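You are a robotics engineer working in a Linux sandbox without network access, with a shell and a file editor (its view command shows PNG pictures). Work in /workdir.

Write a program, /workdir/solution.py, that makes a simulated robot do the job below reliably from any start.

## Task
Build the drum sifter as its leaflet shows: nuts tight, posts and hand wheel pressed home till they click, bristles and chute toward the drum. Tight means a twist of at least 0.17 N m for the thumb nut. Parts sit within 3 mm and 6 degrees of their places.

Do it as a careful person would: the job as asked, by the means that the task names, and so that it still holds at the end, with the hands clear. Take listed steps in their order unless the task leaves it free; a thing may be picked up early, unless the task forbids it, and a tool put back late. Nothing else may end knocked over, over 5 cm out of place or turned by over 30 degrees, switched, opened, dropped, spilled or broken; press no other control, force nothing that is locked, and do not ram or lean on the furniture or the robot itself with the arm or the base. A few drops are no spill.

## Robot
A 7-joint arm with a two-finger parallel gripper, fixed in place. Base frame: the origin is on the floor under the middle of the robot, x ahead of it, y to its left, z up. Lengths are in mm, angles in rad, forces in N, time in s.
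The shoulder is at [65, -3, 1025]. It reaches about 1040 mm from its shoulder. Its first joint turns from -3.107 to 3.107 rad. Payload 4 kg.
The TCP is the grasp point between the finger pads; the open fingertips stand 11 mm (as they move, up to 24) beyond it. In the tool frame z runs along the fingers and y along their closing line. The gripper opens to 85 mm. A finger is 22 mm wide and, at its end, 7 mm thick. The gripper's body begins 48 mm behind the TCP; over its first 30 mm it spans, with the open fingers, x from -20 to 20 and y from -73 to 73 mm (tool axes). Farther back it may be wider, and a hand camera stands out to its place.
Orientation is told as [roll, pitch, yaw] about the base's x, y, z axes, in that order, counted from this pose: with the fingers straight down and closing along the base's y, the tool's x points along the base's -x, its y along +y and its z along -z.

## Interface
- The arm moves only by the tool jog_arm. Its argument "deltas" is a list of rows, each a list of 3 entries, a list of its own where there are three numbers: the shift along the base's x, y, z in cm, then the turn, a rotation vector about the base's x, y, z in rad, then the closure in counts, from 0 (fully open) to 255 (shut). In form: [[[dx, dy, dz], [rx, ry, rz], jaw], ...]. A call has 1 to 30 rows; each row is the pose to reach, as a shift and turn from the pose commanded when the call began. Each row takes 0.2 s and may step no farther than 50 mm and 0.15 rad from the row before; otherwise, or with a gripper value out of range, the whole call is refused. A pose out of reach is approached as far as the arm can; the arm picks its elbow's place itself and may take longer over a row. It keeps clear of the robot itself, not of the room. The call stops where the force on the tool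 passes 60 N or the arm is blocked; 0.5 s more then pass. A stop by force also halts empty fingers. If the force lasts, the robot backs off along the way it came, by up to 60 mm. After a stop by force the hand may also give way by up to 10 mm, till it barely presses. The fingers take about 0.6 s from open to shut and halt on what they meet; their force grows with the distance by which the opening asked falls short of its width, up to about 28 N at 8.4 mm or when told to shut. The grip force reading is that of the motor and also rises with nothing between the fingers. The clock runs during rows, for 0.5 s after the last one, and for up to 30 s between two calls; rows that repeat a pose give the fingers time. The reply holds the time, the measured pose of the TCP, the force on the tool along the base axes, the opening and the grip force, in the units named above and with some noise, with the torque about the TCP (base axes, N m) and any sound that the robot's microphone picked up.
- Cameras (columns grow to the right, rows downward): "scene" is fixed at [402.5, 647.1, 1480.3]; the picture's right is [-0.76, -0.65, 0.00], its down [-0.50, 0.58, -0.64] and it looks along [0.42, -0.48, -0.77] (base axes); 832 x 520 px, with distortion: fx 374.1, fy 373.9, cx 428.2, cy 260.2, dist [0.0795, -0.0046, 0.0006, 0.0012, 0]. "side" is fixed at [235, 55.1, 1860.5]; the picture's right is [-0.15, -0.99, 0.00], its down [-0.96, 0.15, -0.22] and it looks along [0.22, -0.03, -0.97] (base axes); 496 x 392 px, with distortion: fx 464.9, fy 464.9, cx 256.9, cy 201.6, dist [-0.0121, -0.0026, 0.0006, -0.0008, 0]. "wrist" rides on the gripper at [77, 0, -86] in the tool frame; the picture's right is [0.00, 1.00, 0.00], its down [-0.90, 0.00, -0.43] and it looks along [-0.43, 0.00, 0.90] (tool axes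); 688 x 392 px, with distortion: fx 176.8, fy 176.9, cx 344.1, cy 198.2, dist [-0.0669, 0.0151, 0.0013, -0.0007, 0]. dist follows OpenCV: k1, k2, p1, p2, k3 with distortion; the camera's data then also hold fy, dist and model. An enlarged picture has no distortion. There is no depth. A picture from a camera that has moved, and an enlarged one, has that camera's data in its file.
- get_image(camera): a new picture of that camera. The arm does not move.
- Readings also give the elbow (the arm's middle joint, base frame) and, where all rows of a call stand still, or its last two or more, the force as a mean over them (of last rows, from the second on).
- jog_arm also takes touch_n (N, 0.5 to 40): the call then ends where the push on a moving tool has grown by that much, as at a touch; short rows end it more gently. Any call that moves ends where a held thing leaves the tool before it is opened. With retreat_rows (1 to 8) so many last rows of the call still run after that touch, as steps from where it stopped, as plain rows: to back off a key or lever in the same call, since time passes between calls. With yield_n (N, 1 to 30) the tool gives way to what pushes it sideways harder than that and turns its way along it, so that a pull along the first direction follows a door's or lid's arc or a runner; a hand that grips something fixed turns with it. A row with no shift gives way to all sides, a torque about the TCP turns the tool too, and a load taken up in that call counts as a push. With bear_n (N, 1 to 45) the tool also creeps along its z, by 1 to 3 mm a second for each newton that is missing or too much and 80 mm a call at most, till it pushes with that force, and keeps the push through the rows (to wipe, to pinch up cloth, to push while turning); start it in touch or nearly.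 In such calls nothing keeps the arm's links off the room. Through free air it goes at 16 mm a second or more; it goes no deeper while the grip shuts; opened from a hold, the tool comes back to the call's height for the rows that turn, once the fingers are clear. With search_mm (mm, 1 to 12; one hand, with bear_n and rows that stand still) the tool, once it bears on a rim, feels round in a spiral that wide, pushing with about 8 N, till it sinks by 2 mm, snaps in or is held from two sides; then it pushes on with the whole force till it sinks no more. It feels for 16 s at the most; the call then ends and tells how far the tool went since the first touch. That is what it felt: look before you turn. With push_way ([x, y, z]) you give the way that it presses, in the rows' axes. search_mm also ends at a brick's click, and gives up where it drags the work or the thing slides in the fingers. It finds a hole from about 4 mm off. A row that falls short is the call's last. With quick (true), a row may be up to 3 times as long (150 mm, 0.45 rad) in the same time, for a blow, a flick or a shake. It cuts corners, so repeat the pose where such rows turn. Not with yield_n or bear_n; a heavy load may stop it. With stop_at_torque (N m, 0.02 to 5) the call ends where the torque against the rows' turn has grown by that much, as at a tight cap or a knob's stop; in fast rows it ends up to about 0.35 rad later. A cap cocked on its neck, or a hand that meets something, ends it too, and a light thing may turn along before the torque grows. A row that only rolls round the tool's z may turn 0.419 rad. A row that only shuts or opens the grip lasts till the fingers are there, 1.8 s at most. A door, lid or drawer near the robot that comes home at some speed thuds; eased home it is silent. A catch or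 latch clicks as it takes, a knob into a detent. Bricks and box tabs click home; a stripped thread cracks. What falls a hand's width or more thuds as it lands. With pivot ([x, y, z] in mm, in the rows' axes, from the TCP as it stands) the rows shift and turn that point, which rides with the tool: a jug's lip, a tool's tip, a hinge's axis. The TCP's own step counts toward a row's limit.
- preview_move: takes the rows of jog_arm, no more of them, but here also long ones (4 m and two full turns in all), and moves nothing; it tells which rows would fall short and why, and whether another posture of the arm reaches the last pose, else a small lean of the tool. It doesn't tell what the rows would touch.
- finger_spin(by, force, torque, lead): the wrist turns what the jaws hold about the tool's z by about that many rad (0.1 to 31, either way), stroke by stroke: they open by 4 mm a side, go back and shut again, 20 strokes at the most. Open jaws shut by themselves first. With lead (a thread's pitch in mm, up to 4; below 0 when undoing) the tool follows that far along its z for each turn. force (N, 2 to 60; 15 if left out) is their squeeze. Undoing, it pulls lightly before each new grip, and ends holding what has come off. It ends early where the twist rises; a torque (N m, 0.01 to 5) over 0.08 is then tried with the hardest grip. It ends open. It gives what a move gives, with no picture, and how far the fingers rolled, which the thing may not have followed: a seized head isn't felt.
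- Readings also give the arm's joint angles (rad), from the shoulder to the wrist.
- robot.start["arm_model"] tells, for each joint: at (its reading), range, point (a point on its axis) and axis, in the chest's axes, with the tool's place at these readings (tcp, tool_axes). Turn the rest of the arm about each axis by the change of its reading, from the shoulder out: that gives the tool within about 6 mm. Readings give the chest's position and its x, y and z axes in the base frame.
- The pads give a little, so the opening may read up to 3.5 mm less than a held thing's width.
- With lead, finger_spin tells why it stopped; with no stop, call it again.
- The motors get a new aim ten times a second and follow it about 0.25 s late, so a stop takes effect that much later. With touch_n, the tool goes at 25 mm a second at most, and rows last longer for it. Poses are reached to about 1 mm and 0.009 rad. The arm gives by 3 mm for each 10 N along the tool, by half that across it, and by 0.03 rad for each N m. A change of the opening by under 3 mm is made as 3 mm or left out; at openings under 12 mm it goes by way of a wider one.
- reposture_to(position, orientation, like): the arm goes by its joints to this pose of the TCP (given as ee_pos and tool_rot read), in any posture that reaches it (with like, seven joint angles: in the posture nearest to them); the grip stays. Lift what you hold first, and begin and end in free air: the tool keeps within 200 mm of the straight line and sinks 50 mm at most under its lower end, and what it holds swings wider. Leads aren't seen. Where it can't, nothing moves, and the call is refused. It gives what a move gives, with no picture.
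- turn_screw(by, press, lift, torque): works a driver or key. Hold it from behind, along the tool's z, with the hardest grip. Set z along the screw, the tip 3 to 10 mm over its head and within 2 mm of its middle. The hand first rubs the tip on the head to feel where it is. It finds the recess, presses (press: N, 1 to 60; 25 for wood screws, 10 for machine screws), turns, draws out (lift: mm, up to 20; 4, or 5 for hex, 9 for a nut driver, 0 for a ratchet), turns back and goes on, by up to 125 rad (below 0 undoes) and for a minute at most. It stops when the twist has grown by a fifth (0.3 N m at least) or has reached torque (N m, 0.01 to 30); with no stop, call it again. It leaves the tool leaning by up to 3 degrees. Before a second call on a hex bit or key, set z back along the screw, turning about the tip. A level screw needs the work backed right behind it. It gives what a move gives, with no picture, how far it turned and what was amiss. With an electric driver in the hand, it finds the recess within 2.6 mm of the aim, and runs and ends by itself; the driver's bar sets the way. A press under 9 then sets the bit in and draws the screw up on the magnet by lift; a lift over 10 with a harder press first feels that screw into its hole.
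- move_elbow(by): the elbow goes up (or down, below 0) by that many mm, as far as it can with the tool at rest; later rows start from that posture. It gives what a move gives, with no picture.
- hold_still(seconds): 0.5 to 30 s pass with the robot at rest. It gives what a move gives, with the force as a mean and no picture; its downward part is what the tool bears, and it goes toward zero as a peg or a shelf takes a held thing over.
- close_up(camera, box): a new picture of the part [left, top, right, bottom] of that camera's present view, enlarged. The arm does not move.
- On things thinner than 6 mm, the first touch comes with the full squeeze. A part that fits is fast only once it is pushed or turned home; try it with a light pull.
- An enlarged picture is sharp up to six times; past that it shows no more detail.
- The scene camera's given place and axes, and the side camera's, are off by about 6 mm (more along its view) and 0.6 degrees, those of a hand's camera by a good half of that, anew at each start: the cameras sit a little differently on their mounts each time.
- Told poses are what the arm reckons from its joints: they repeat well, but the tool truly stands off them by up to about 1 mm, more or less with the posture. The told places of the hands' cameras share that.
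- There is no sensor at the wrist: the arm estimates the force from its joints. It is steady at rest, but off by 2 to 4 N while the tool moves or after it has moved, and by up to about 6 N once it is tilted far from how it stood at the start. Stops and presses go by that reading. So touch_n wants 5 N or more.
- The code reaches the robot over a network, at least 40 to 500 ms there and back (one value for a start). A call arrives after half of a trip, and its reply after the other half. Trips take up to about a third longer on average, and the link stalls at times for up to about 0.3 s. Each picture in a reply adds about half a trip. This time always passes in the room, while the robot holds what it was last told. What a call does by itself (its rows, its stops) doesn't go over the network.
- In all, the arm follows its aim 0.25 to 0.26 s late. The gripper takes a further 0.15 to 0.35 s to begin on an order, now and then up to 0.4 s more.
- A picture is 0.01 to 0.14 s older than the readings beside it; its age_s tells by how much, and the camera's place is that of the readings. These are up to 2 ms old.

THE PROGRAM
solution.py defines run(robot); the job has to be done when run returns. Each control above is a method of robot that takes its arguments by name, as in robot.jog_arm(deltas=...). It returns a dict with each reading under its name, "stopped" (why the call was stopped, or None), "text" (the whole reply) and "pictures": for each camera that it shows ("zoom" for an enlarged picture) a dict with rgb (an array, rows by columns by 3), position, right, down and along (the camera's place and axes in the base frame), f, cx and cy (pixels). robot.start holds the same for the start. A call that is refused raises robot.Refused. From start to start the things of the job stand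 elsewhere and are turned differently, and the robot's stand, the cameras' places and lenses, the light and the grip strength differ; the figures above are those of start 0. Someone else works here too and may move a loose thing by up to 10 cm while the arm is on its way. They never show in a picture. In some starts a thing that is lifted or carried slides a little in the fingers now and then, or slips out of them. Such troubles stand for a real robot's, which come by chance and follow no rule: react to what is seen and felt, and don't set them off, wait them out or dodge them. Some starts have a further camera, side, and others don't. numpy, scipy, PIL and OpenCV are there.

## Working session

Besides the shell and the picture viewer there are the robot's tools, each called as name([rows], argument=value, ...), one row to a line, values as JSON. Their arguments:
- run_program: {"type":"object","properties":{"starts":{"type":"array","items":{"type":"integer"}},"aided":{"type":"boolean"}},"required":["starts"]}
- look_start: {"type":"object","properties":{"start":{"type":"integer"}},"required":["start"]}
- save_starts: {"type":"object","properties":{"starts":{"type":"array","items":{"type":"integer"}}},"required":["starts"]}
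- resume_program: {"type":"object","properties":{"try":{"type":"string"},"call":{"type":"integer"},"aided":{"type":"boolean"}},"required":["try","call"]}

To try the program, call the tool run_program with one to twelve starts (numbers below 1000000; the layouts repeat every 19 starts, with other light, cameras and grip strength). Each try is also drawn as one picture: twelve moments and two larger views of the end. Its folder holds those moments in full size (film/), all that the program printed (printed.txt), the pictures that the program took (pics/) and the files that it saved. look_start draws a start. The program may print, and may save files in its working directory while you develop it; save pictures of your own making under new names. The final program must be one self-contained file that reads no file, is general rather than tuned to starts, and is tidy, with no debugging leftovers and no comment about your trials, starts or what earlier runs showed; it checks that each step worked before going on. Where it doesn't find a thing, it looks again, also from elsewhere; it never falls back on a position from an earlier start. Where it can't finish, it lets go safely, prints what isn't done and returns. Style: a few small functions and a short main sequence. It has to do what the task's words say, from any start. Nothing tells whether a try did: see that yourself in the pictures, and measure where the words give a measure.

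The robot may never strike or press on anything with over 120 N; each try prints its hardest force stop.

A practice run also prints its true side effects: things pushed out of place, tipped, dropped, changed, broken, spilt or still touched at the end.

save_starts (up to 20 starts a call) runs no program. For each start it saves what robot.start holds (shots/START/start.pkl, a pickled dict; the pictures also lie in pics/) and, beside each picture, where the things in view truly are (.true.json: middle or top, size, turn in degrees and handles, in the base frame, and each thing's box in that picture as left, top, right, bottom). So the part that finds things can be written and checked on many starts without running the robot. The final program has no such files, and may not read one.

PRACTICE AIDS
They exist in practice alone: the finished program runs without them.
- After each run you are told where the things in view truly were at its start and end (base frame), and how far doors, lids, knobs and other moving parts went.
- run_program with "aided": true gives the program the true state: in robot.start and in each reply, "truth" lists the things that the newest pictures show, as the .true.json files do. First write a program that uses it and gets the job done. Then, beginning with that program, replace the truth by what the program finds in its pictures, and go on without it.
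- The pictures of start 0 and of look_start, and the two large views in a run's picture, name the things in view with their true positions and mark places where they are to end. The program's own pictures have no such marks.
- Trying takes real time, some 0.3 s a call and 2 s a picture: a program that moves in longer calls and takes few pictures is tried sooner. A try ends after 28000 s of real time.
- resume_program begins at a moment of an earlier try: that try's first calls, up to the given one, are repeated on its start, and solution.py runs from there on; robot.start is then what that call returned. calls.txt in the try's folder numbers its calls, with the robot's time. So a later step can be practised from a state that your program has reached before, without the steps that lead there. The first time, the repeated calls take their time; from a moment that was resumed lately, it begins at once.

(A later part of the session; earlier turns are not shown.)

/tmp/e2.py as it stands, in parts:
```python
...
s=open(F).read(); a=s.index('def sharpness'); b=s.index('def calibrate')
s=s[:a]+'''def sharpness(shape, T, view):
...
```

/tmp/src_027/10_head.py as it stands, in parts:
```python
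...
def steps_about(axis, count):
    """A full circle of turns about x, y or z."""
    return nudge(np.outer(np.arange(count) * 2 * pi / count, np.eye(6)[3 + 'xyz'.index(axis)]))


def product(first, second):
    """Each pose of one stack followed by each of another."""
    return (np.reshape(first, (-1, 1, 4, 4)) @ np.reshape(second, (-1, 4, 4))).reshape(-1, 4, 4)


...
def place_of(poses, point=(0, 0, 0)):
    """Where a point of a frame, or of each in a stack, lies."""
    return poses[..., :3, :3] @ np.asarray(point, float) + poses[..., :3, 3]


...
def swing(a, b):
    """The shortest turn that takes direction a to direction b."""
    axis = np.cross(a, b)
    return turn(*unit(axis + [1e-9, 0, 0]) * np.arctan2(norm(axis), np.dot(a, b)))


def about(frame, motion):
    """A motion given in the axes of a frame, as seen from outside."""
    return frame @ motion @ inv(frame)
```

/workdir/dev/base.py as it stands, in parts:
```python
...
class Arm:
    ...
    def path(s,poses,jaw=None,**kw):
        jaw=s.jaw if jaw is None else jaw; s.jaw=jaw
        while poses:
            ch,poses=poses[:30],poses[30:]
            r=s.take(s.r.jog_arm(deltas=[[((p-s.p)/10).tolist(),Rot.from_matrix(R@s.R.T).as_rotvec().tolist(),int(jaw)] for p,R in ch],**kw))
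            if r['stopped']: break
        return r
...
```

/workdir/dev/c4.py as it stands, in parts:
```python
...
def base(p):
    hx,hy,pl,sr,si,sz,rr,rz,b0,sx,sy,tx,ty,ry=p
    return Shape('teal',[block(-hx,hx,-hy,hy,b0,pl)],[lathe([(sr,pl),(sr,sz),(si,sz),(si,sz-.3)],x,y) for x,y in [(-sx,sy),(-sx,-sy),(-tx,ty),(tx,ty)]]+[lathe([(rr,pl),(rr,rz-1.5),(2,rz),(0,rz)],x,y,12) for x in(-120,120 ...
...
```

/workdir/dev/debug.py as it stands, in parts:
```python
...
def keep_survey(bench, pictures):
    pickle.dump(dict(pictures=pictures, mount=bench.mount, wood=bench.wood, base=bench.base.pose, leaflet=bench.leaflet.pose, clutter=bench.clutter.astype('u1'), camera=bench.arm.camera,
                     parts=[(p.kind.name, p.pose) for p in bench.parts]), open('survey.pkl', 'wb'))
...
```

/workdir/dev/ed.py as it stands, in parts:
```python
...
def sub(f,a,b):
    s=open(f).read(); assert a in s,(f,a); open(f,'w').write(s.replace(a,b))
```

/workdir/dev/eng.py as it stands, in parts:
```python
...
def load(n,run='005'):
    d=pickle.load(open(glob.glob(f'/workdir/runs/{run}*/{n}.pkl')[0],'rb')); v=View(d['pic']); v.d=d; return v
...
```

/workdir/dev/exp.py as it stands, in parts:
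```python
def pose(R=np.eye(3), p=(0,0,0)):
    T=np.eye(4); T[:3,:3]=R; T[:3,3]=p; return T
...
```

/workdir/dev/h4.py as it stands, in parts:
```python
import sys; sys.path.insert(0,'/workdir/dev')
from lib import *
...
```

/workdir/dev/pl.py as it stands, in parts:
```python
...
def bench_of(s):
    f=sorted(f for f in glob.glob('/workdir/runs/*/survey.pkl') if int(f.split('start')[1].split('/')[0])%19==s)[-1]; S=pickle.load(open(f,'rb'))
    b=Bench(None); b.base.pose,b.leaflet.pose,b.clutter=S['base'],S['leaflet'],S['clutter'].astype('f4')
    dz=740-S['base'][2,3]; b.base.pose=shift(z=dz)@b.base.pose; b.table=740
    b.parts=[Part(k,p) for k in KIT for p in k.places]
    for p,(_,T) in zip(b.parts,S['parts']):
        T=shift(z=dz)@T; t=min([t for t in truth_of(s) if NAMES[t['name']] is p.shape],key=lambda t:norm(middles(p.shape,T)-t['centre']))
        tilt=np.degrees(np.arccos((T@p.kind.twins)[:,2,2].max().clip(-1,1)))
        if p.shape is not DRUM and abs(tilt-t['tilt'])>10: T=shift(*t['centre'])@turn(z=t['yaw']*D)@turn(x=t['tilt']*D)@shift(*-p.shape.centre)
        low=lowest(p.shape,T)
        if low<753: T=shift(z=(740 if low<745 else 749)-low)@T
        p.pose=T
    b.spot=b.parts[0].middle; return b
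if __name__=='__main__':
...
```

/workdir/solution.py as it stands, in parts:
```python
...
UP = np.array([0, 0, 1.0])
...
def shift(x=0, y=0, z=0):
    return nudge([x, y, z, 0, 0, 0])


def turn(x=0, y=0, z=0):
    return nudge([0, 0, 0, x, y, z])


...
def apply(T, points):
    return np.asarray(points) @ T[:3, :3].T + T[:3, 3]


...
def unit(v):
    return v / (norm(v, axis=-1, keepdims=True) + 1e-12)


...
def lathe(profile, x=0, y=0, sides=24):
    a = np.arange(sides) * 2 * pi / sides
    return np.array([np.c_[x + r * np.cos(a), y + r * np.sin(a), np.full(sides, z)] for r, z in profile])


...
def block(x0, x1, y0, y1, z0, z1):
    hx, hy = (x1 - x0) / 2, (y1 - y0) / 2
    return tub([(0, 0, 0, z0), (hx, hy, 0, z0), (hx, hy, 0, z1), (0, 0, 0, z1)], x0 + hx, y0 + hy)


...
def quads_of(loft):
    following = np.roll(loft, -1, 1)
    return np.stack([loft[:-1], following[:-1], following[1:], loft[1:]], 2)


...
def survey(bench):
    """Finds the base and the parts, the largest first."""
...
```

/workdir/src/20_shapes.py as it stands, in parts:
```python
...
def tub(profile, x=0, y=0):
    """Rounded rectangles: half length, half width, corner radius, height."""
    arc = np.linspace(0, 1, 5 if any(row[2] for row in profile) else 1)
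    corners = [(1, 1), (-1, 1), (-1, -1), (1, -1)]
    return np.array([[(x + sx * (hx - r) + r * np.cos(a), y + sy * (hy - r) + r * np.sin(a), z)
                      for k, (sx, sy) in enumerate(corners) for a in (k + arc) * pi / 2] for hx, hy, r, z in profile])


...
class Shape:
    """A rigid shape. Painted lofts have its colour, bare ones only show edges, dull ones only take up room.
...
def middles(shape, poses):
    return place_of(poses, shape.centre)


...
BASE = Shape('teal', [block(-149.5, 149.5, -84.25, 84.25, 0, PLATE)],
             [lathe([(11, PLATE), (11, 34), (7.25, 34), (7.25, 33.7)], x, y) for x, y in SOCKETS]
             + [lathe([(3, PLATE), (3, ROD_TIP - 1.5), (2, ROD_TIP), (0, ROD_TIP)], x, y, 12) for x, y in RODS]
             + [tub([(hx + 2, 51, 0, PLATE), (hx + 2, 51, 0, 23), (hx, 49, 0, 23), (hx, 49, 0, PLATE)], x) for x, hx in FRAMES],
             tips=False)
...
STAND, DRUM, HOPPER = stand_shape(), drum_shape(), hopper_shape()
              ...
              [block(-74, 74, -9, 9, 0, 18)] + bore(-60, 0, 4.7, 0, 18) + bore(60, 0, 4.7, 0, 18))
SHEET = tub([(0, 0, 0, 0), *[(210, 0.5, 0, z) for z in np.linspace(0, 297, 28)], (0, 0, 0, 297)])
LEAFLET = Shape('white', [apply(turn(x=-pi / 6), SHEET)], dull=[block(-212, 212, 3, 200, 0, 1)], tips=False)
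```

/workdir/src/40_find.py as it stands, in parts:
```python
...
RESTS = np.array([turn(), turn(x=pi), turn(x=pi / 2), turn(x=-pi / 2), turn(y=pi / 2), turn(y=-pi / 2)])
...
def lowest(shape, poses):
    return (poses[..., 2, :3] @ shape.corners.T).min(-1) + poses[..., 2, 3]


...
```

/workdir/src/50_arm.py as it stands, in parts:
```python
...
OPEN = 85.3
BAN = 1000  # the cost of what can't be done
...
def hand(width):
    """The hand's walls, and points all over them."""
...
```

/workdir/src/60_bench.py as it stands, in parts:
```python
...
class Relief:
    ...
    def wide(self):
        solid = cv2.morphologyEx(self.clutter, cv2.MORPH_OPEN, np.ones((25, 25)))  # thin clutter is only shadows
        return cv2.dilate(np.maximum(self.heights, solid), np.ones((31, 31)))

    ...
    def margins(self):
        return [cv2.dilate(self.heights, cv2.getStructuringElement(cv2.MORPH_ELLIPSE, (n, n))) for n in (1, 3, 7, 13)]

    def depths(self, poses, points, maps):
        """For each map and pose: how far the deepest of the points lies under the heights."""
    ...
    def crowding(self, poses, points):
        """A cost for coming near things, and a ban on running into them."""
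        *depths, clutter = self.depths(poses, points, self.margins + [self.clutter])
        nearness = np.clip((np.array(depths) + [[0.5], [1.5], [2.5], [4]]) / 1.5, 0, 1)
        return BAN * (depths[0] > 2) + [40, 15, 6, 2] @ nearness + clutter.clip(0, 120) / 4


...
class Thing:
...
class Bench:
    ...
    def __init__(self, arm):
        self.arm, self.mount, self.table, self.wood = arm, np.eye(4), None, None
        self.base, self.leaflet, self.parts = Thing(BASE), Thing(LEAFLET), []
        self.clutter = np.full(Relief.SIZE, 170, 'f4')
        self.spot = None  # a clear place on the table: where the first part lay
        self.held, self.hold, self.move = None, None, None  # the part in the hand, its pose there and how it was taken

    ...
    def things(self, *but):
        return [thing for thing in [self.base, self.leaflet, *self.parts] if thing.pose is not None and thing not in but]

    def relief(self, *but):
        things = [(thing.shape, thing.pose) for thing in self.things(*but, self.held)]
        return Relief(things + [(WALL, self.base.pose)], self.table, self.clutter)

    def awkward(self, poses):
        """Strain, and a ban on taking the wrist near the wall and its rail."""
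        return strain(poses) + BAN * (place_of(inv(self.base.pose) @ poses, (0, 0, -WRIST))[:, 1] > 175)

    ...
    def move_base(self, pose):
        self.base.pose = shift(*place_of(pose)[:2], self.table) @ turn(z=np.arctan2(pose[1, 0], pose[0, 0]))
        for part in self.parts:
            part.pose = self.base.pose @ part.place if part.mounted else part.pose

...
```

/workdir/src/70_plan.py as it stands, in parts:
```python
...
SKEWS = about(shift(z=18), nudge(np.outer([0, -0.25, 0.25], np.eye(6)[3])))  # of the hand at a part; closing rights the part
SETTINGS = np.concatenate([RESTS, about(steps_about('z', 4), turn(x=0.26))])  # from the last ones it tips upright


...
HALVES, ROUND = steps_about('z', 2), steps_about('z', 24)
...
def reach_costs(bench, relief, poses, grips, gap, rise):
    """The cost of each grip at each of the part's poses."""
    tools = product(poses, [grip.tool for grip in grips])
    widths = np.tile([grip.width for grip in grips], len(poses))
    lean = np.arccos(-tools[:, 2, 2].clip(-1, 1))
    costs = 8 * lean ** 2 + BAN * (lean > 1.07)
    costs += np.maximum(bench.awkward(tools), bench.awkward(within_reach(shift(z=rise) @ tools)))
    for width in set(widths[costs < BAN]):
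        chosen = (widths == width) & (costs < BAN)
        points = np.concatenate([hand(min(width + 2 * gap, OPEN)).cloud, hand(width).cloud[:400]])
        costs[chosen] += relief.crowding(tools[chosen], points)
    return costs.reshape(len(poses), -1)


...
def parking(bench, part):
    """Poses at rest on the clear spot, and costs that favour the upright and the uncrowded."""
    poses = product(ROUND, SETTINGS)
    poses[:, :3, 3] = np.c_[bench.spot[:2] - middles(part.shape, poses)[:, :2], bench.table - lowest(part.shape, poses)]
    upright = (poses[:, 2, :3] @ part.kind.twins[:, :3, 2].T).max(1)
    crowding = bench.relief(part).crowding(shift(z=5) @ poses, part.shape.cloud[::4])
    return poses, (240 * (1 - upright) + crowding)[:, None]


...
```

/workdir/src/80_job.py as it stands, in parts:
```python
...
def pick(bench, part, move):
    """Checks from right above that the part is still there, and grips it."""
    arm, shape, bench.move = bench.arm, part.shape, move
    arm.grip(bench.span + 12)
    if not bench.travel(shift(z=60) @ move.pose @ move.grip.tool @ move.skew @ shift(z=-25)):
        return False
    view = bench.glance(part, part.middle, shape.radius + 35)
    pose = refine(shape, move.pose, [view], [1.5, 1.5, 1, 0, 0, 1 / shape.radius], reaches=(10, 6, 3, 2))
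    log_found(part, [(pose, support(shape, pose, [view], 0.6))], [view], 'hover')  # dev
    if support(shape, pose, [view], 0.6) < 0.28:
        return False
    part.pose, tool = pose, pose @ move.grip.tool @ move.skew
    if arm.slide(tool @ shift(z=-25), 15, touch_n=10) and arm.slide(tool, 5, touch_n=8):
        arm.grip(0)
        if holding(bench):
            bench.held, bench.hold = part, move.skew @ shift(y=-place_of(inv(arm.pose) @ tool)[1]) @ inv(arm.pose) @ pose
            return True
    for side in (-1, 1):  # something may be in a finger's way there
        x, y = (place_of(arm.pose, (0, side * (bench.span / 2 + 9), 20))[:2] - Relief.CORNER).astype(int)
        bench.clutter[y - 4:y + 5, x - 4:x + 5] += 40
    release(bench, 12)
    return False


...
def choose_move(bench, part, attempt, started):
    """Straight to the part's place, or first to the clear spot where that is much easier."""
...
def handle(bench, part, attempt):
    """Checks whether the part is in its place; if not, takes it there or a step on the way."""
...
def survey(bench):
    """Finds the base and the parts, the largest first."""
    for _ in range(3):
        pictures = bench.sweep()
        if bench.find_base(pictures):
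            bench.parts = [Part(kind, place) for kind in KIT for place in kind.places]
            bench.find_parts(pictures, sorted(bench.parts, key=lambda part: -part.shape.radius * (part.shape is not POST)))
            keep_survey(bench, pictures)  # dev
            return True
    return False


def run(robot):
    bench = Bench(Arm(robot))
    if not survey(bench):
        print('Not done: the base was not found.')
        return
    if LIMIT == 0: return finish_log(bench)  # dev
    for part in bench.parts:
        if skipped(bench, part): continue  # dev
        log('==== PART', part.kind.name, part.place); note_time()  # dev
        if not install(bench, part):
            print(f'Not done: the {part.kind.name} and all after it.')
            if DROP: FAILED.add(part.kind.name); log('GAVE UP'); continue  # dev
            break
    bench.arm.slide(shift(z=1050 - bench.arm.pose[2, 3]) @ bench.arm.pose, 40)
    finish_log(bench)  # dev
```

View /workdir/pics/a.png

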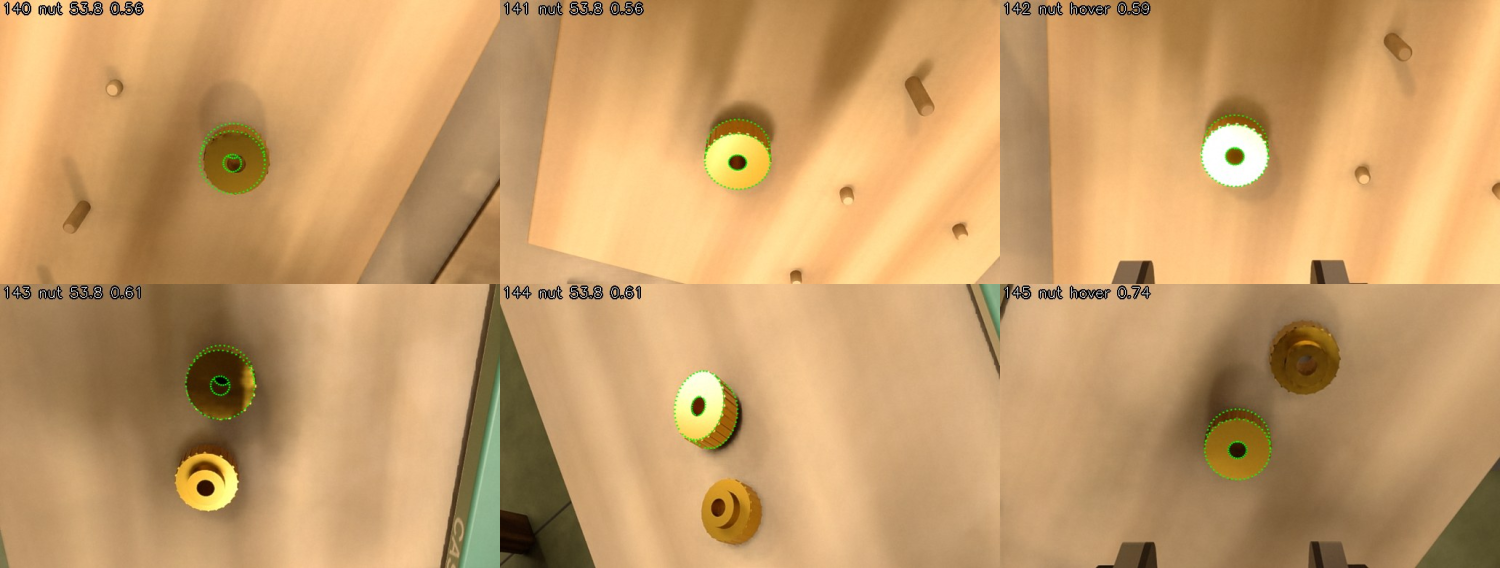

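```bash
cd /workdir && cat > /tmp/t3.py <<'E'
import sys,pickle,glob; sys.path.insert(0,'/workdir')
from solution import *
run='028_start111'; s=pickle.load(open(f'runs/{run}/survey.pkl','rb'))
D=[T for n,T in s['parts'] if n=='drum'][0]; print(D[:3,3], D[:3,0])
C=s['clutter']; ims=[]
x=unit(D[:3,0]*[1,1,0]); F=np.eye(4); F[:3,0]=x; F[:3,1]=np.cross(UP,x); F[:3,3]=[*D[:2,3],740]
for f in sorted(glob.glob(f'runs/{run}/v*.pkl')):
  k=int(f[-7:-4])
  for j,v in enumerate(pickle.load(open(f,'rb'))['views']):
    if k+j not in (64,98,136,138): continue
    im=cv2.resize(np.ascontiguousarray(v['rgb'][:,:,::-1]),None,fx=2,fy=2)
    for sx in (-1,1):
      Q=apply(inv(v['camera'])@F,quads_of(block(sx*90.5-8+sx*30,sx*90.5+8+sx*30,-25,25,0,75)).reshape(-1,4,3))
      for q in Q: cv2.polylines(im,[(2*(q[:,:2]/q[:,2:]*v['f']+v['middle'])).round().astype('i4')],True,(0,0,255),1)
    ims.append(cv2.resize(im,(780,444)))
cv2.imwrite('pics/a.png',np.vstack([np.hstack(ims[:2]),np.hstack(ims[2:4])]))
E
python3 /tmp/t3.py; python3 - <<'E'
import json,glob
t=json.load(open(glob.glob('/workdir/shots/111/pics/*scene.true.json')[0] if glob.glob('/workdir/shots/111/pics/*scene.true.json') else glob.glob('/workdir/shots/111/**/*.true.json',recursive=True)[0]))
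for x in (t if isinstance(t,list) else t['things']): print({k:v for k,v in x.items() if k!='box'})
E
```

```text
[479.73033157 132.11391348 803.00476992] [ 6.21516240e-01 -7.83401278e-01 -5.17173549e-10]
{'name': 'long catch pan', 'centre': [266.0, 362.0, 755.0], 'size': [124.0, 100.0, 30.0], 'yaw': -111.0, 'tilt': 0, 'foot_top_z': [740.0, 770.0]}
{'name': 'short catch pan', 'centre': [344.0, 270.0, 755.0], 'size': [60.0, 100.0, 30.0], 'yaw': -47.0, 'tilt': 0, 'foot_top_z': [740.0, 770.0]}
{'name': 'drum stand', 'centre': [218.0, 716.0, 799.0], 'size': [18.0, 80.0, 100.0], 'yaw': -43.0, 'tilt': 0, 'foot_top_z': [749.0, 849.0]}
{'name': 'axle keeper', 'centre': [306.0, 620.0, 755.0], 'size': [18.0, 80.0, 12.0], 'yaw': -135.0, 'tilt': 0, 'foot_top_z': [749.0, 761.0]}
{'name': 'drum stand', 'centre': [254.0, 681.0, 799.0], 'size': [18.0, 80.0, 100.0], 'yaw': -43.0, 'tilt': 0, 'foot_top_z': [749.0, 849.0]}
{'name': 'axle keeper', 'centre': [215.0, 808.0, 746.0], 'size': [18.0, 80.0, 12.0], 'yaw': 153.0, 'tilt': 0, 'foot_top_z': [740.0, 752.0]}
{'name': 'mesh drum', 'centre': [486.0, 124.0, 802.0], 'size': [104.0, 104.0, 296.0], 'yaw': -142.0, 'tilt': 90, 'foot_top_z': [741.0, 863.0]}
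{'name': 'drum brush', 'centre': [603.0, 221.0, 758.0], 'size': [148.0, 44.0, 18.0], 'yaw': 145.0, 'tilt': 0, 'foot_top_z': [749.0, 767.0]}
{'name': 'feed hopper', 'centre': [110.0, 526.0, 787.0], 'size': [56.0, 144.0, 78.0], 'yaw': 45.0, 'tilt': 0, 'foot_top_z': [748.0, 826.0]}
{'name': 'thumb nut', 'centre': [179.0, 575.0, 756.0], 'size': [23.0, 23.0, 15.0], 'yaw': -109.0, 'tilt': 0, 'foot_top_z': [749.0, 764.0]}
{'name': 'thumb nut', 'centre': [39.0, 690.0, 747.0], 'size': [23.0, 23.0, 15.0], 'yaw': -119.0, 'tilt': 0, 'foot_top_z': [740.0, 755.0]}
{'name': 'thumb nut', 'centre': [27.0, 512.0, 747.0], 'size': [23.0, 23.0, 15.0], 'yaw': -84.0, 'tilt': 0, 'foot_top_z': [740.0, 755.0]}
{'name': 'thumb nut', 'centre': [233.0, 597.0, 756.0], 'size': [23.0, 23.0, 15.0], 'yaw': 139.0, 'tilt': 0, 'foot_top_z': [749.0, 764.0]}
{'name': 'hand wheel', 'centre': [707.0, 129.0, 752.0], 'size': [48.0, 48.0, 25.0], 'yaw': 94.0, 'tilt': 0, 'foot_top_z': [740.0, 765.0]}
{'name': 'metal post', 'centre': [646.0, 356.0, 824.0], 'size': [14.0, 14.0, 150.0], 'yaw': -45.0, 'tilt': 0, 'foot_top_z': [749.0, 899.0]}
{'name': 'metal post', 'centre': [681.0, 320.0, 824.0], 'size': [14.0, 14.0, 150.0], 'yaw': -45.0, 'tilt': 0, 'foot_top_z': [749.0, 899.0]}
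```

View /workdir/pics/a.png

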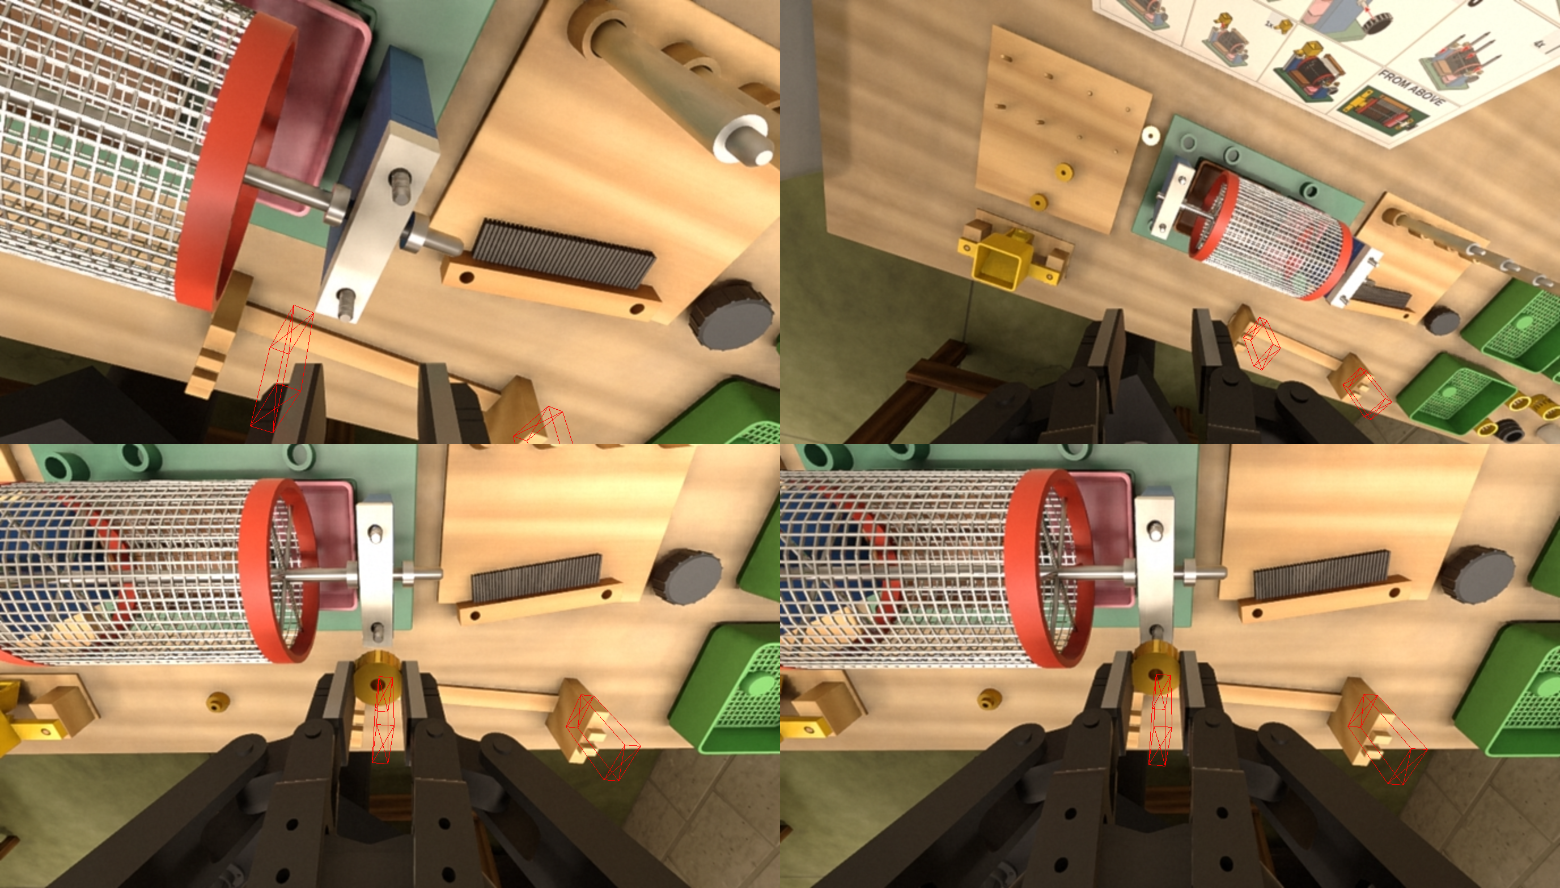

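```bash
cd /workdir && cat > /tmp/t3.py <<'E'
import sys,pickle,glob; sys.path.insert(0,'/workdir')
from solution import *
ims=[]
M={'drum':[block(x-9,x+9,-30,30,0,75) for x in(-120,120)],'hopper':[block(-24,0,y-12,y+12,0,37) for y in(-60,60)]+[block(-14,-10,y-2,y+2,37,50) for y in(-60,60)],
   'stand':[block(-2,2,y-2,y+2,9,35) for y in(-27,27)],'post':[lathe([(11,9),(11,25)],sides=8)]}
run='026_start114'; s=pickle.load(open(f'runs/{run}/survey.pkl','rb')); first={}
for f in sorted(glob.glob(f'runs/{run}/v*.pkl')):
  k=int(f[-7:-4]); d=pickle.load(open(f,'rb'))
  if d['name'] in M and len(d['views'])==2 and d['name'] not in first:
    first[d['name']]=T=max(d['found'],key=lambda f:f[1])[0]
    if d['name'] in('stand','post'): continue
    F=shift(*T[:2,3],740)@turn(z=np.arctan2(T[1,0],T[0,0]))
    for v in d['views']:
      im=cv2.resize(np.ascontiguousarray(v['rgb'][:,:,::-1]),None,fx=2,fy=2)
      for l in M[d['name']]:
        for q in apply(inv(v['camera'])@F,quads_of(l).reshape(-1,4,3)): cv2.polylines(im,[(2*(q[:,:2]/q[:,2:]*v['f']+v['middle'])).round().astype('i4')],True,(0,0,255),1)
      ims.append(cv2.resize(im,(780,444)))
  elif d['name'] in('stand','post') and len(d['views'])==2 and norm(d['was'][:2,3]-first[d['name']][:2,3])<90 and len(ims)<8 and not first.get(d['name']+'2'):
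    first[d['name']+'2']=1; T=first[d['name']]; F=shift(*T[:2,3],740)@turn(z=np.arctan2(T[1,0],T[0,0])); v=d['views'][1]
    im=cv2.resize(np.ascontiguousarray(v['rgb'][:,:,::-1]),None,fx=2,fy=2)
    for l in M[d['name']]:
        for q in apply(inv(v['camera'])@F,quads_of(l).reshape(-1,4,3)): cv2.polylines(im,[(2*(q[:,:2]/q[:,2:]*v['f']+v['middle'])).round().astype('i4')],True,(0,0,255),1)
    ims.append(cv2.resize(im,(780,444)))
ims+=[ims[0]*0]*(len(ims)%2)
cv2.imwrite('pics/a.png',np.vstack([np.hstack(ims[i:i+2]) for i in range(0,len(ims),2)]))
E
python3 /tmp/t3.py
```

```text
(no output)
```

View /workdir/pics/a.png

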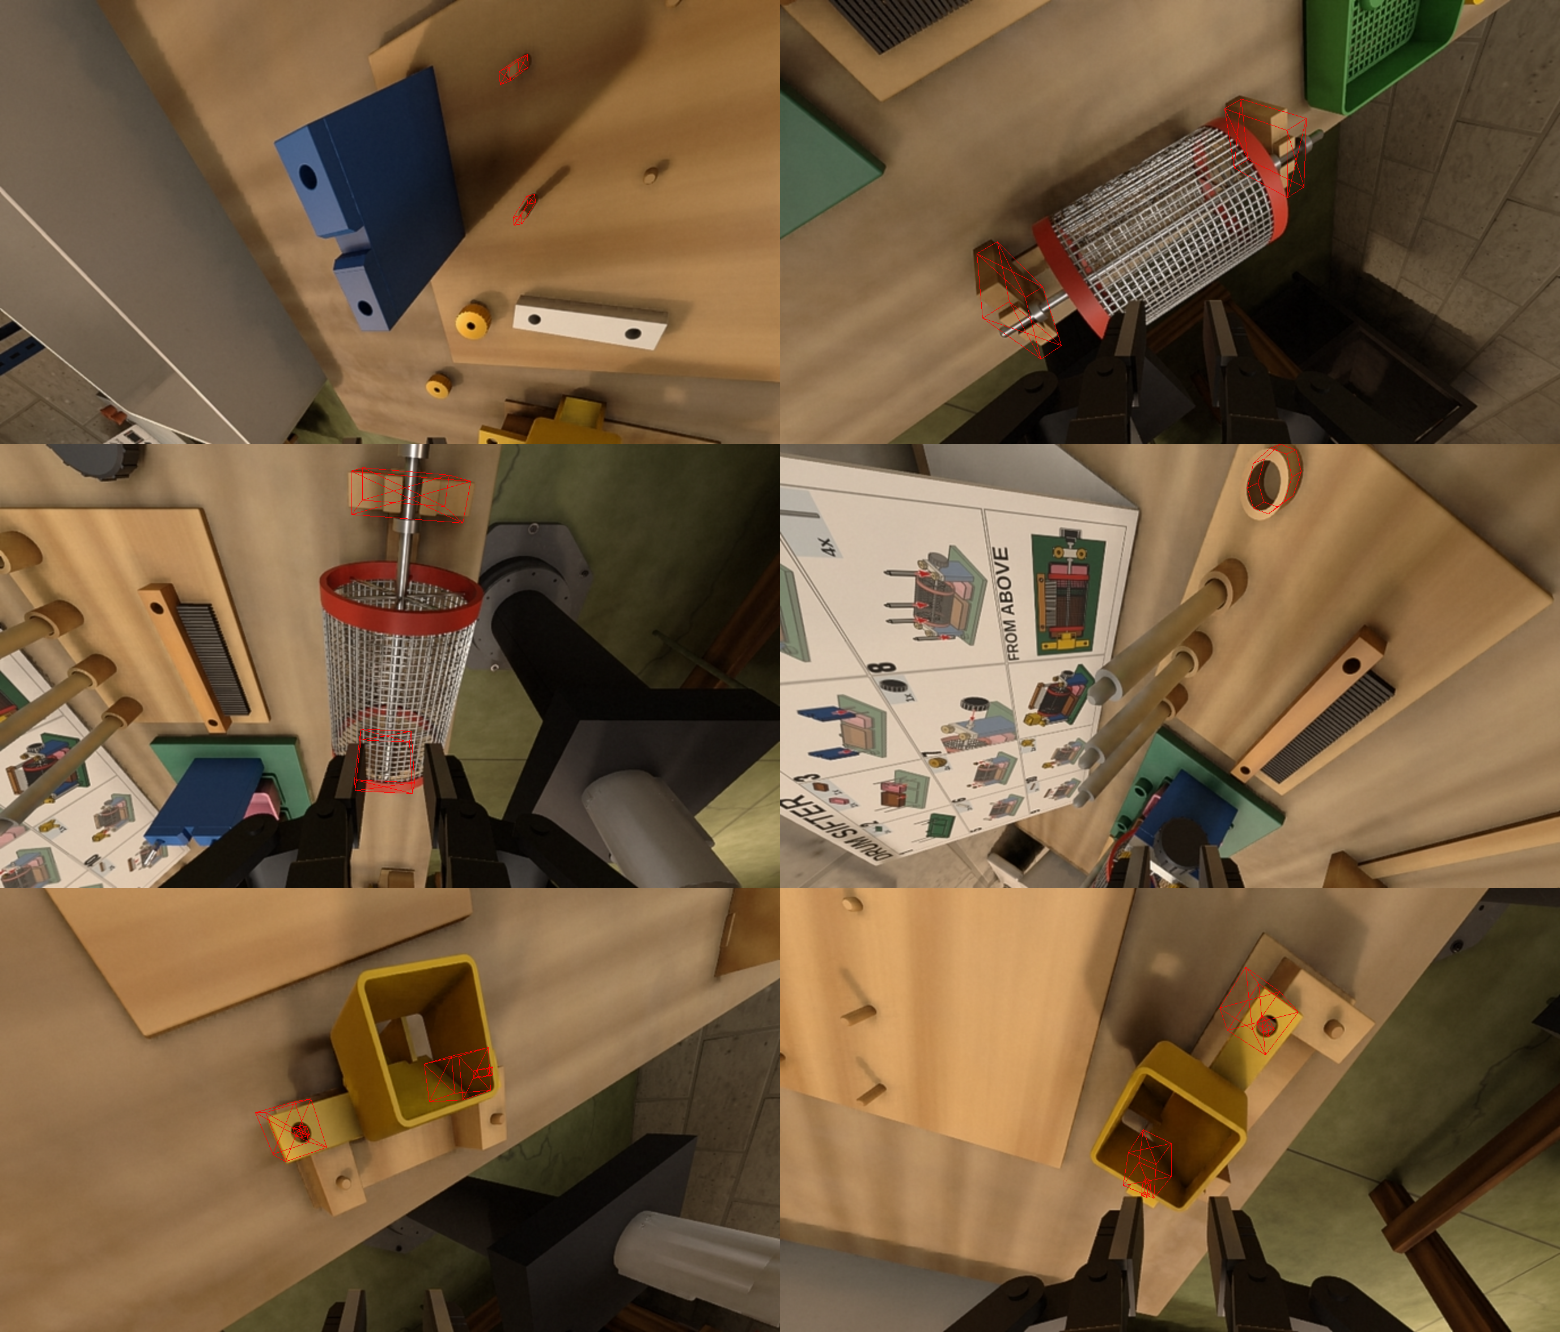

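```bash
cd /workdir && cp -r src /tmp/src_028 && cat dev/ed.py dev/lib.py dev/gap.py | head -90
```

```text
H,S,V,F,A,B,P,J=['/workdir/src/'+f for f in '10_head.py 20_shapes.py 30_view.py 40_find.py 50_arm.py 60_bench.py 70_plan.py 80_job.py'.split()]
def sub(f,a,b):
    s=open(f).read(); assert a in s,(f,a); open(f,'w').write(s.replace(a,b))
import glob,pickle,json,time,sys
for _f in sorted(glob.glob('/workdir/src/*.py')): exec(compile(open(_f).read(),_f,'exec'))
np.set_printoptions(precision=3,suppress=True,linewidth=170)
D=pi/180
def log(*a): pass
log_hold=log_found=log_path=log
import os
os.system('rm -f /workdir/pics/a.png')
def survey_of(s,mount=np.eye(4)):
    d=pickle.load(open(f'/workdir/sv/{s}.pkl','rb')); P=[v['pic'] for v in d['views']]; w=wood_of(P); return [View(p,mount,w) for p in P]
def truth_of(s):
    T={}
    for f in glob.glob(f'/workdir/shots/{s%19}/pics/*.true.json'):
        for t in json.load(open(f))['things']: T[(t['name'],tuple(t['centre']))]=t
    return [T[k] for k in sorted(T)]
NAMES={'long catch pan':LONG_PAN,'short catch pan':SHORT_PAN,'drum stand':STAND,'axle keeper':KEEPER,'mesh drum':DRUM,'drum brush':BRUSH,'feed hopper':HOPPER,'thumb nut':NUT,'hand wheel':WHEEL,'metal post':POST}
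def draw(v,pairs,k=1,col=(255,255,0)):
    im=cv2.resize(v.rgb[:,:,::-1],None,fx=k,fy=k,interpolation=cv2.INTER_CUBIC)
    for sh,T in pairs:
        for u in (outline(sh,v,inv(v.camera)@T)[1]+.5)*k-.5: cv2.circle(im,tuple(np.round(u*16).astype(int)),int(8*k**.5),col,-1,cv2.LINE_AA,4)
    return im
def crop(v,sh,T,size=(330,260),kmax=4,pad=30):
    uv=np.clip(v.pixels(apply(inv(v.camera)@T,sh.corners)),0,v.rgb.shape[1::-1]); c=(uv.max(0)+uv.min(0))/2; ext=np.ptp(uv,axis=0)+pad
    k=min(size[0]/ext[0],size[1]/ext[1],kmax); return cv2.getRectSubPix(draw(v,[(sh,T)],k),size,tuple(c*k))
def label(im,t): cv2.putText(im,t,(3,14),0,.45,(0,0,0),3); cv2.putText(im,t,(3,14),0,.45,(255,255,255),1); return im
def sheet(ims,cols,f='a'):
    ims=list(ims); h=max(i.shape[0] for i in ims); w=max(i.shape[1] for i in ims)
    ims=[cv2.copyMakeBorder(i,0,h-i.shape[0],0,w-i.shape[1],0) for i in ims]
    while len(ims)%cols: ims.append(ims[0]*0)
    cv2.imwrite(f'/workdir/pics/{f}.png',np.vstack([np.hstack(ims[i:i+cols]) for i in range(0,len(ims),cols)]))
KINDS={k.name:k.shape for k in KIT}; KINDS['base']=BASE
def unslim(d,wood):
    v=View(dict(rgb=d['rgb'],f=d['f'],cx=d['middle'][0],cy=d['middle'][1],position=d['told'][:3,3],right=d['told'][:3,0],down=d['told'][:3,1],along=d['told'][:3,2]),inv(d['told'])@d['camera'],wood)
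    v.screens=d['screens'].astype(float); v.fingers=d.get('fingers',len(hand(18).walls)); return v
def survey(r): return pickle.load(open(f'/workdir/runs/{r}/survey.pkl','rb'))
def case(r,k):
    d=pickle.load(open(f'/workdir/runs/{r}/v{k:03d}.pkl','rb')); w=survey(r)['wood']; d['views']=[unslim(v,w) for v in d['views']]; d['shape']=KINDS[d['name']]; return d
def F(a): return '<%.1f %.1f %.1f | %.3f %.3f %.3f>' % (*a[:3, 3], *rotvec(a))
from pl import *
class Fake:
    def grip(s,w): pass
    def slide(s,*a,**k): pass
    pose=np.eye(4)
import lib
for L in map(int,sys.argv[1:]):
    b=bench_of(L); print(L,'leaflet',place_of(inv(b.base.pose)@b.leaflet.pose).round(),'base',place_of(b.base.pose).round())
    for idx,T0 in [(12,turn(y=pi/2)),(5,turn(z=pi/2)),(7,turn())]:
        for n,p in enumerate(b.parts):
            if n<idx: p.pose,p.mounted=b.base.pose@p.place,True
        p=b.parts[idx]; b.arm=Fake(); b.travel=lambda T:False; w=[7,9,11.6][[12,5,7].index(idx)]
        for x,y in [(0,84.5+w),(0,113),(0,140-w),(100,84.5+w),(100,140-w),(0,-84.5-w)]:
            T=shift(x,y,0)@T0@shift(*-p.shape.centre); p.pose=b.base.pose@shift(z=-lowest(p.shape,T))@T; t=time.time()
            c=choose_move(b,p,0,False).cost; out=[]
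            lib.log=lambda *a: out.append((b.base.pose[:3,:3].T@place_of(a[1])).round().tolist()) if a[0]=='DRAG' else 0
            if c>BAN: drag(b,p)
            print(p.kind.name[:4],x,y,round(c),out,round(time.time()-t),flush=True)
        b=bench_of(L)
```

```bash
cd /workdir && python3 - <<'E'
import sys; sys.path.insert(0,'/workdir/dev')
from ed import *
sub(S,"SHEET = tub(","""HOLDERS = {DRUM: Shape('wood', [block(x - 9, x + 9, -30, 30, 0, 72) for x in (-120, 120)]),
           HOPPER: Shape('wood', [block(-48, 0, y - 12, y + 12, 0, 46) for y in (-60, 60)])}
SHEET = tub(""")
sub(B,"""        solid = cv2.morphologyEx(self.clutter, cv2.MORPH_OPEN, np.ones((25, 25)))  # thin clutter is only shadows
        return cv2.dilate(np.maximum(self.heights, solid), np.ones((31, 31)))""",
"""        solid = cv2.morphologyEx(self.clutter, cv2.MORPH_OPEN, np.ones((25, 25)))  # thin clutter is only shadows
        return cv2.dilate(np.maximum(self.heights, solid.clip(solid.min() + 12)), np.ones((31, 31)))  # pegs aren't seen""")
sub(B,"""        self.base, self.leaflet, self.parts = Thing(BASE), Thing(LEAFLET), []
""","""        self.base, self.leaflet, self.parts = Thing(BASE), Thing(LEAFLET), []
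        self.holders = {shape: Thing(holder) for shape, holder in HOLDERS.items()}
""")
sub(B,"""        return [thing for thing in [self.base, self.leaflet, *self.parts] if thing.pose is not None and thing not in but]
""","""        things = [self.base, self.leaflet, *self.holders.values(), *self.parts]
        return [thing for thing in things if thing.pose is not None and thing not in but]

    def on_table(self, pose):
        return shift(*place_of(pose)[:2], self.table) @ turn(z=np.arctan2(pose[1, 0], pose[0, 0]))

    def note_holder(self, part):
        \"\"\"The wooden holders are hard to see, so they are taken to stand under their parts.\"\"\"
        if part.shape in self.holders and part.pose is not None:
            self.holders[part.shape].pose = self.on_table(part.pose)
""")
sub(B,"""        self.base.pose = shift(*place_of(pose)[:2], self.table) @ turn(z=np.arctan2(pose[1, 0], pose[0, 0]))
""","""        self.base.pose = self.on_table(pose)
""")
sub(J,"""            keep_survey(bench, pictures)  # dev
""","""            for part in bench.parts:
                bench.note_holder(part)
            keep_survey(bench, pictures)  # dev
""")
sub(J,"""                return False
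            handle(bench, part, attempt)
""","""                return False
            if not attempt:
                bench.note_holder(part)
            handle(bench, part, attempt)
""")
sub(P,"""SETTINGS = np.concatenate([RESTS, about(steps_about('z', 4), turn(x=0.26))])  # from the last ones it tips upright
""","")
sub(P,"""        points = np.concatenate([hand(min(width + 2 * gap, OPEN)).cloud, hand(width).cloud[:400]])
        costs[chosen] += relief.crowding(tools[chosen], points)
""","""        cloud = hand(min(width + 2 * gap, OPEN)).cloud
        body = cloud[cloud[:, 2] < -45]
        costs[chosen] += relief.crowding(tools[chosen], np.r_[cloud, hand(width).cloud[:400]])
        costs[chosen] += 25 * relief.depths(tools[chosen], np.r_[body, body - 28 * UP], relief.margins[-1:])[0].clip(0)
""")
sub(P,"""    \"\"\"Poses at rest on the clear spot, and costs that favour the upright and the uncrowded.\"\"\"
    poses = product(ROUND, SETTINGS)
""","""    \"\"\"Poses on the clear spot, at rest or about to tip upright, and costs that favour the upright and the uncrowded.\"\"\"
    size = np.ptp(part.shape.corners, axis=0)
    x, y = (size[1::-1] / size[2] / 2).clip(0, 0.26)
    poses = product(ROUND, [*RESTS, turn(x), turn(-x), turn(0, y), turn(0, -y)])
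""")
sub('/workdir/dev/pl.py',"        p.pose=T\n    b.spot","        p.pose=T; b.note_holder(p)\n    b.spot")
E
cat > dev/flip.py <<'E'
from pl import *
# flip.py name rest L... : virtual recovery from the clear spot
name,rest=sys.argv[1],int(sys.argv[2])
for L in map(int,sys.argv[3:]):
    b=bench_of(L); idx=[p.kind.name for p in b.parts].index(name); p=b.parts[idx]; line='%d spot %s:'%(L,apply(inv(b.base.pose),b.spot)[:2].round())
    for q in b.parts[:idx]: q.pose,q.mounted=b.base.pose@q.place,True
    for yaw in range(0,360,60):
        T=turn(z=(yaw+7*L)*D)@RESTS[rest]; T[:2,3]=b.spot[:2]-middles(p.shape,T)[:2]; p.pose=shift(z=740-lowest(p.shape,T))@T; txt=''
        for k in range(1,6):
            m=choose_move(b,p,k,False)
            if m.aim is places and m.cost<BAN: txt+=' %.0f'%m.cost; break
            txt+=' P%.0f'%m.cost
            if m.cost>BAN: txt+=' STUCK'; break
            import pl; T=pl.LAST[0]
            if .9<T[2,2]<.9999: T=about(shift(*middles(p.shape,T)),swing(T[:3,2],UP))@T; T=shift(z=740-lowest(p.shape,T))@T
            p.pose=T
        else: txt+=' LOOP'
        line+=' |'+txt
    print(line,flush=True)
E
nproc; cd dev; export OMP_NUM_THREADS=1; (timeout 500 python3 flip.py stand 4 13 18 16 0 > /tmp/a.txt 2>&1 & timeout 500 python3 flip.py nut 1 16 13 >/tmp/b.txt 2>&1; wait); cat /tmp/a.txt /tmp/b.txt
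```

```text
2
13 spot [-100. -185.]: | P118 0 | 42 | P270 P269 P267 P268 P270 LOOP | 38 | P49 1 | 30
18 spot [ -83. -178.]: | 498 | 32 | P258 P257 P258 P257 P259 LOOP | 35 | 29 | P55 1
16 spot [ -72. -181.]: | 37 | 30 | P269 37 | 38 | 31 | 179
0 spot [ -98. -159.]: | P272 P272 P272 P272 P273 LOOP | 40 | 81 | P71 1 | 40 | 39
16 spot [ -72. -181.]: | P484 P484 P484 P484 P484 LOOP | P484 P484 P484 P485 P484 LOOP | P484 P484 P484 P484 P484 LOOP | P484 P484 P484 P484 P484 LOOP | P484 P485 P484 P485 P484 LOOP | P484 P484 P484 P484 P484 LOOP
13 spot [-100. -185.]: | P489 P489 P490 P490 P489 LOOP | P489 P489 P489 P490 P490 LOOP | P489 P489 P489 P489 P490 LOOP | P489 P490 P489 P489 P489 LOOP | P489 P489 P490 P489 P490 LOOP | P489 P489 P490 P490 P489 LOOP
```

```bash
cd /workdir/dev && cat > /tmp/t4.py <<'E'
import sys; sys.path.insert(0,'/workdir/dev')
from pl import *
b=bench_of(16); p=b.parts[7]
for q in b.parts[:7]: q.pose,q.mounted=b.base.pose@q.place,True
T=RESTS[1].copy(); T[:2,3]=b.spot[:2]; p.pose=shift(z=740-lowest(p.shape,T))@T
G=p.kind.grips; rel=b.relief(p); goals,extra=parking(b,p)
tk=reach_costs(b,rel,p.pose@p.kind.twins,G,6,80).min(0); lv=reach_costs(b,rel,goals,G,3.5,23)+extra
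for i,g in enumerate(G):
    if tk[i]<3000 and (p.pose@g.tool)[2,2]<-.4: print(i,g.cost,np.degrees(np.arccos(-(p.pose@g.tool)[2,2])).round(),tk[i].round(),lv[:,i].reshape(24,10).min(0).round())
E
python3 /tmp/t4.py | head -40
```

```text
48 0 60.0 1012.0 [2043. 1491. 1260. 1260. 2320.  249. 2047. 2052. 2073. 1038.]
49 2 60.0 1012.0 [2043. 1491. 1260. 1260. 2320.  244. 2047. 2052. 2073. 1038.]
50 4 60.0 1012.0 [2043. 1491. 1260. 1260. 2320.  244. 2047. 2052. 2073. 1038.]
51 0 60.0 1011.0 [2038. 1491. 1260. 1260. 2323.  247. 2045. 2045. 2064. 1035.]
52 2 60.0 1011.0 [2038. 1491. 1260. 1260. 2323.  242. 2045. 2045. 2064. 1035.]
53 4 60.0 1011.0 [2038. 1491. 1260. 1260. 2323.  242. 2045. 2045. 2064. 1035.]
54 0 45.0 1010.0 [2065. 1491. 1260. 1260. 2296. 1247. 2064. 2065. 2091. 2052.]
55 2 45.0 1010.0 [2065. 1491. 1260. 1260. 2296. 1247. 2064. 2065. 2091. 2052.]
56 4 45.0 1010.0 [2065. 1491. 1260. 1260. 2296. 1247. 2064. 2065. 2091. 2051.]
57 0 45.0 1007.0 [2056. 1487. 1260. 1260. 2305.  275. 2062. 2062. 2088. 2047.]
58 2 45.0 1007.0 [2056. 1487. 1260. 1260. 2305.  252. 2062. 2062. 2088. 2047.]
59 4 45.0 1007.0 [2056. 1487. 1260. 1260. 2305.  246. 2062. 2062. 2088. 2047.]
60 0 30.0 1013.0 [2083. 1493. 1260. 1260. 2278. 1251. 2084. 2084. 2113. 2073.]
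61 2 30.0 1013.0 [2083. 1493. 1260. 1260. 2278. 1251. 2084. 2084. 2114. 2073.]
62 4 30.0 64.0 [2083.  544. 1260. 1260. 2278. 1251. 2084. 2084. 2114. 2073.]
63 0 30.0 1004.0 [2080. 1484. 1260. 1260. 2284. 1251. 2082. 2082. 2113. 2065.]
64 2 30.0 1004.0 [2080. 1484. 1260. 1260. 2283. 1251. 2082. 2082. 2113. 2065.]
65 4 30.0 66.0 [2080.  545. 1260. 1260. 2283. 1251. 2082. 2082. 2113. 2065.]
66 0 15.0 1007.0 [2105. 1487. 1260. 1260. 1267. 1258. 2103. 2103. 4131. 2092.]
67 2 15.0 44.0 [2106.  524. 1260. 1260. 1267. 1258. 2103. 2103. 4130. 2092.]
68 4 15.0 6.0 [2106.  486. 1260. 1260. 1267. 1258. 2103. 2103. 4129. 2091.]
69 0 15.0 1003.0 [2105. 1483. 1260. 1260. 1270. 1254. 2103. 2103. 4131. 2088.]
70 2 15.0 44.0 [2105.  524. 1260. 1260. 1270. 1254. 2103. 2103. 4130. 2088.]
71 4 15.0 6.0 [2105.  486. 1260. 1260. 1269. 1254. 2103. 2103. 4129. 2088.]
72 0 0.0 36.0 [4122.  516. 1260. 1260. 1260. 1262. 2113. 2113. 2113. 2114.]
73 2 0.0 2.0 [4121.  482. 1260. 1260. 1260. 1262. 2114. 2114. 2114. 2115.]
74 4 0.0 0.0 [4121.  480. 1260. 1260. 1260. 1262. 2113. 2113. 2113. 2114.]
75 0 0.0 36.0 [4122.  516. 1260. 1260. 1262. 1260. 2113. 2113. 2114. 2113.]
76 2 0.0 2.0 [4121.  482. 1260. 1260. 1262. 1260. 2114. 2114. 2115. 2114.]
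77 4 0.0 0.0 [4121.  480. 1260. 1260. 1262. 1260. 2113. 2113. 2114. 2113.]
78 0 15.0 1003.0 [2105. 1483. 1260. 1260. 1254. 1270. 2103. 2103. 2088. 4131.]
79 2 15.0 44.0 [2105.  524. 1260. 1260. 1254. 1270. 2103. 2103. 2088. 4130.]
80 4 15.0 6.0 [2105.  486. 1260. 1260. 1254. 1269. 2103. 2103. 2088. 4129.]
81 0 15.0 1007.0 [2105. 1487. 1260. 1260. 1258. 1267. 2103. 2103. 2092. 4131.]
82 2 15.0 44.0 [2106.  524. 1260. 1260. 1258. 1267. 2103. 2103. 2092. 4130.]
83 4 15.0 6.0 [2106.  486. 1260. 1260. 1258. 1267. 2103. 2103. 2091. 4129.]
84 0 30.0 1004.0 [2080. 1484. 1260. 1260. 1251. 2284. 2082. 2082. 2065. 2113.]
85 2 30.0 1004.0 [2080. 1484. 1260. 1260. 1251. 2283. 2082. 2082. 2065. 2113.]
86 4 30.0 66.0 [2080.  545. 1260. 1260. 1251. 2283. 2082. 2082. 2065. 2113.]
87 0 30.0 1013.0 [2083. 1493. 1260. 1260. 1251. 2278. 2084. 2084. 2073. 2113.]
```

```bash
cd /workdir/dev && cat >> /tmp/t4.py <<'E'
print('---')
for gi in (62,65):
  g=G[gi]; tools=goals[5::10]@g.tool; c=hand(30).cloud
  P=apply(tools[0],c); k=P[:,2].argmin(); print(gi,c[k],P[k,2]-740,tools[0][2,3]-740, b.awkward(tools).round(), rel.crowding(tools,c).round())
E
python3 /tmp/t4.py | sed -n '/---/,$p'
```

```text
---
62 [-11.   -22.5   23.65] 2.082307542276226 23.433809205249418 [1003. 1003. 1005. 2008. 2011. 2008. 2005. 1003. 1003. 1003. 1004. 1006. 1009. 1009. 1010. 1013. 4034. 1013. 1007. 1005. 1005. 1004. 1003. 1003.] [1070. 1072. 1071. 1069. 1069. 1071.    8.   13.   65. 1070.   12.   14.   16.   16.   16.   16.   16.   16.   16.   15.   13.   14.   10. 1067.]
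65 [100. -13. -84.] -21.168731173194487 23.433809205249418 [   0.    0.    2. 1004. 1005. 1004. 1002.    0.    0.    0.    1.    3.    4.    6. 1008. 1011. 3029. 1012. 1005.    1.    0.    0.    0.    0.] [1077. 1069. 1068. 1070. 1069. 1079. 1078. 1077. 1070. 1074. 1074. 1081. 1085. 1085. 1085. 1085. 1085. 1085. 1085. 1085. 1076. 1084. 1073. 1073.]
```

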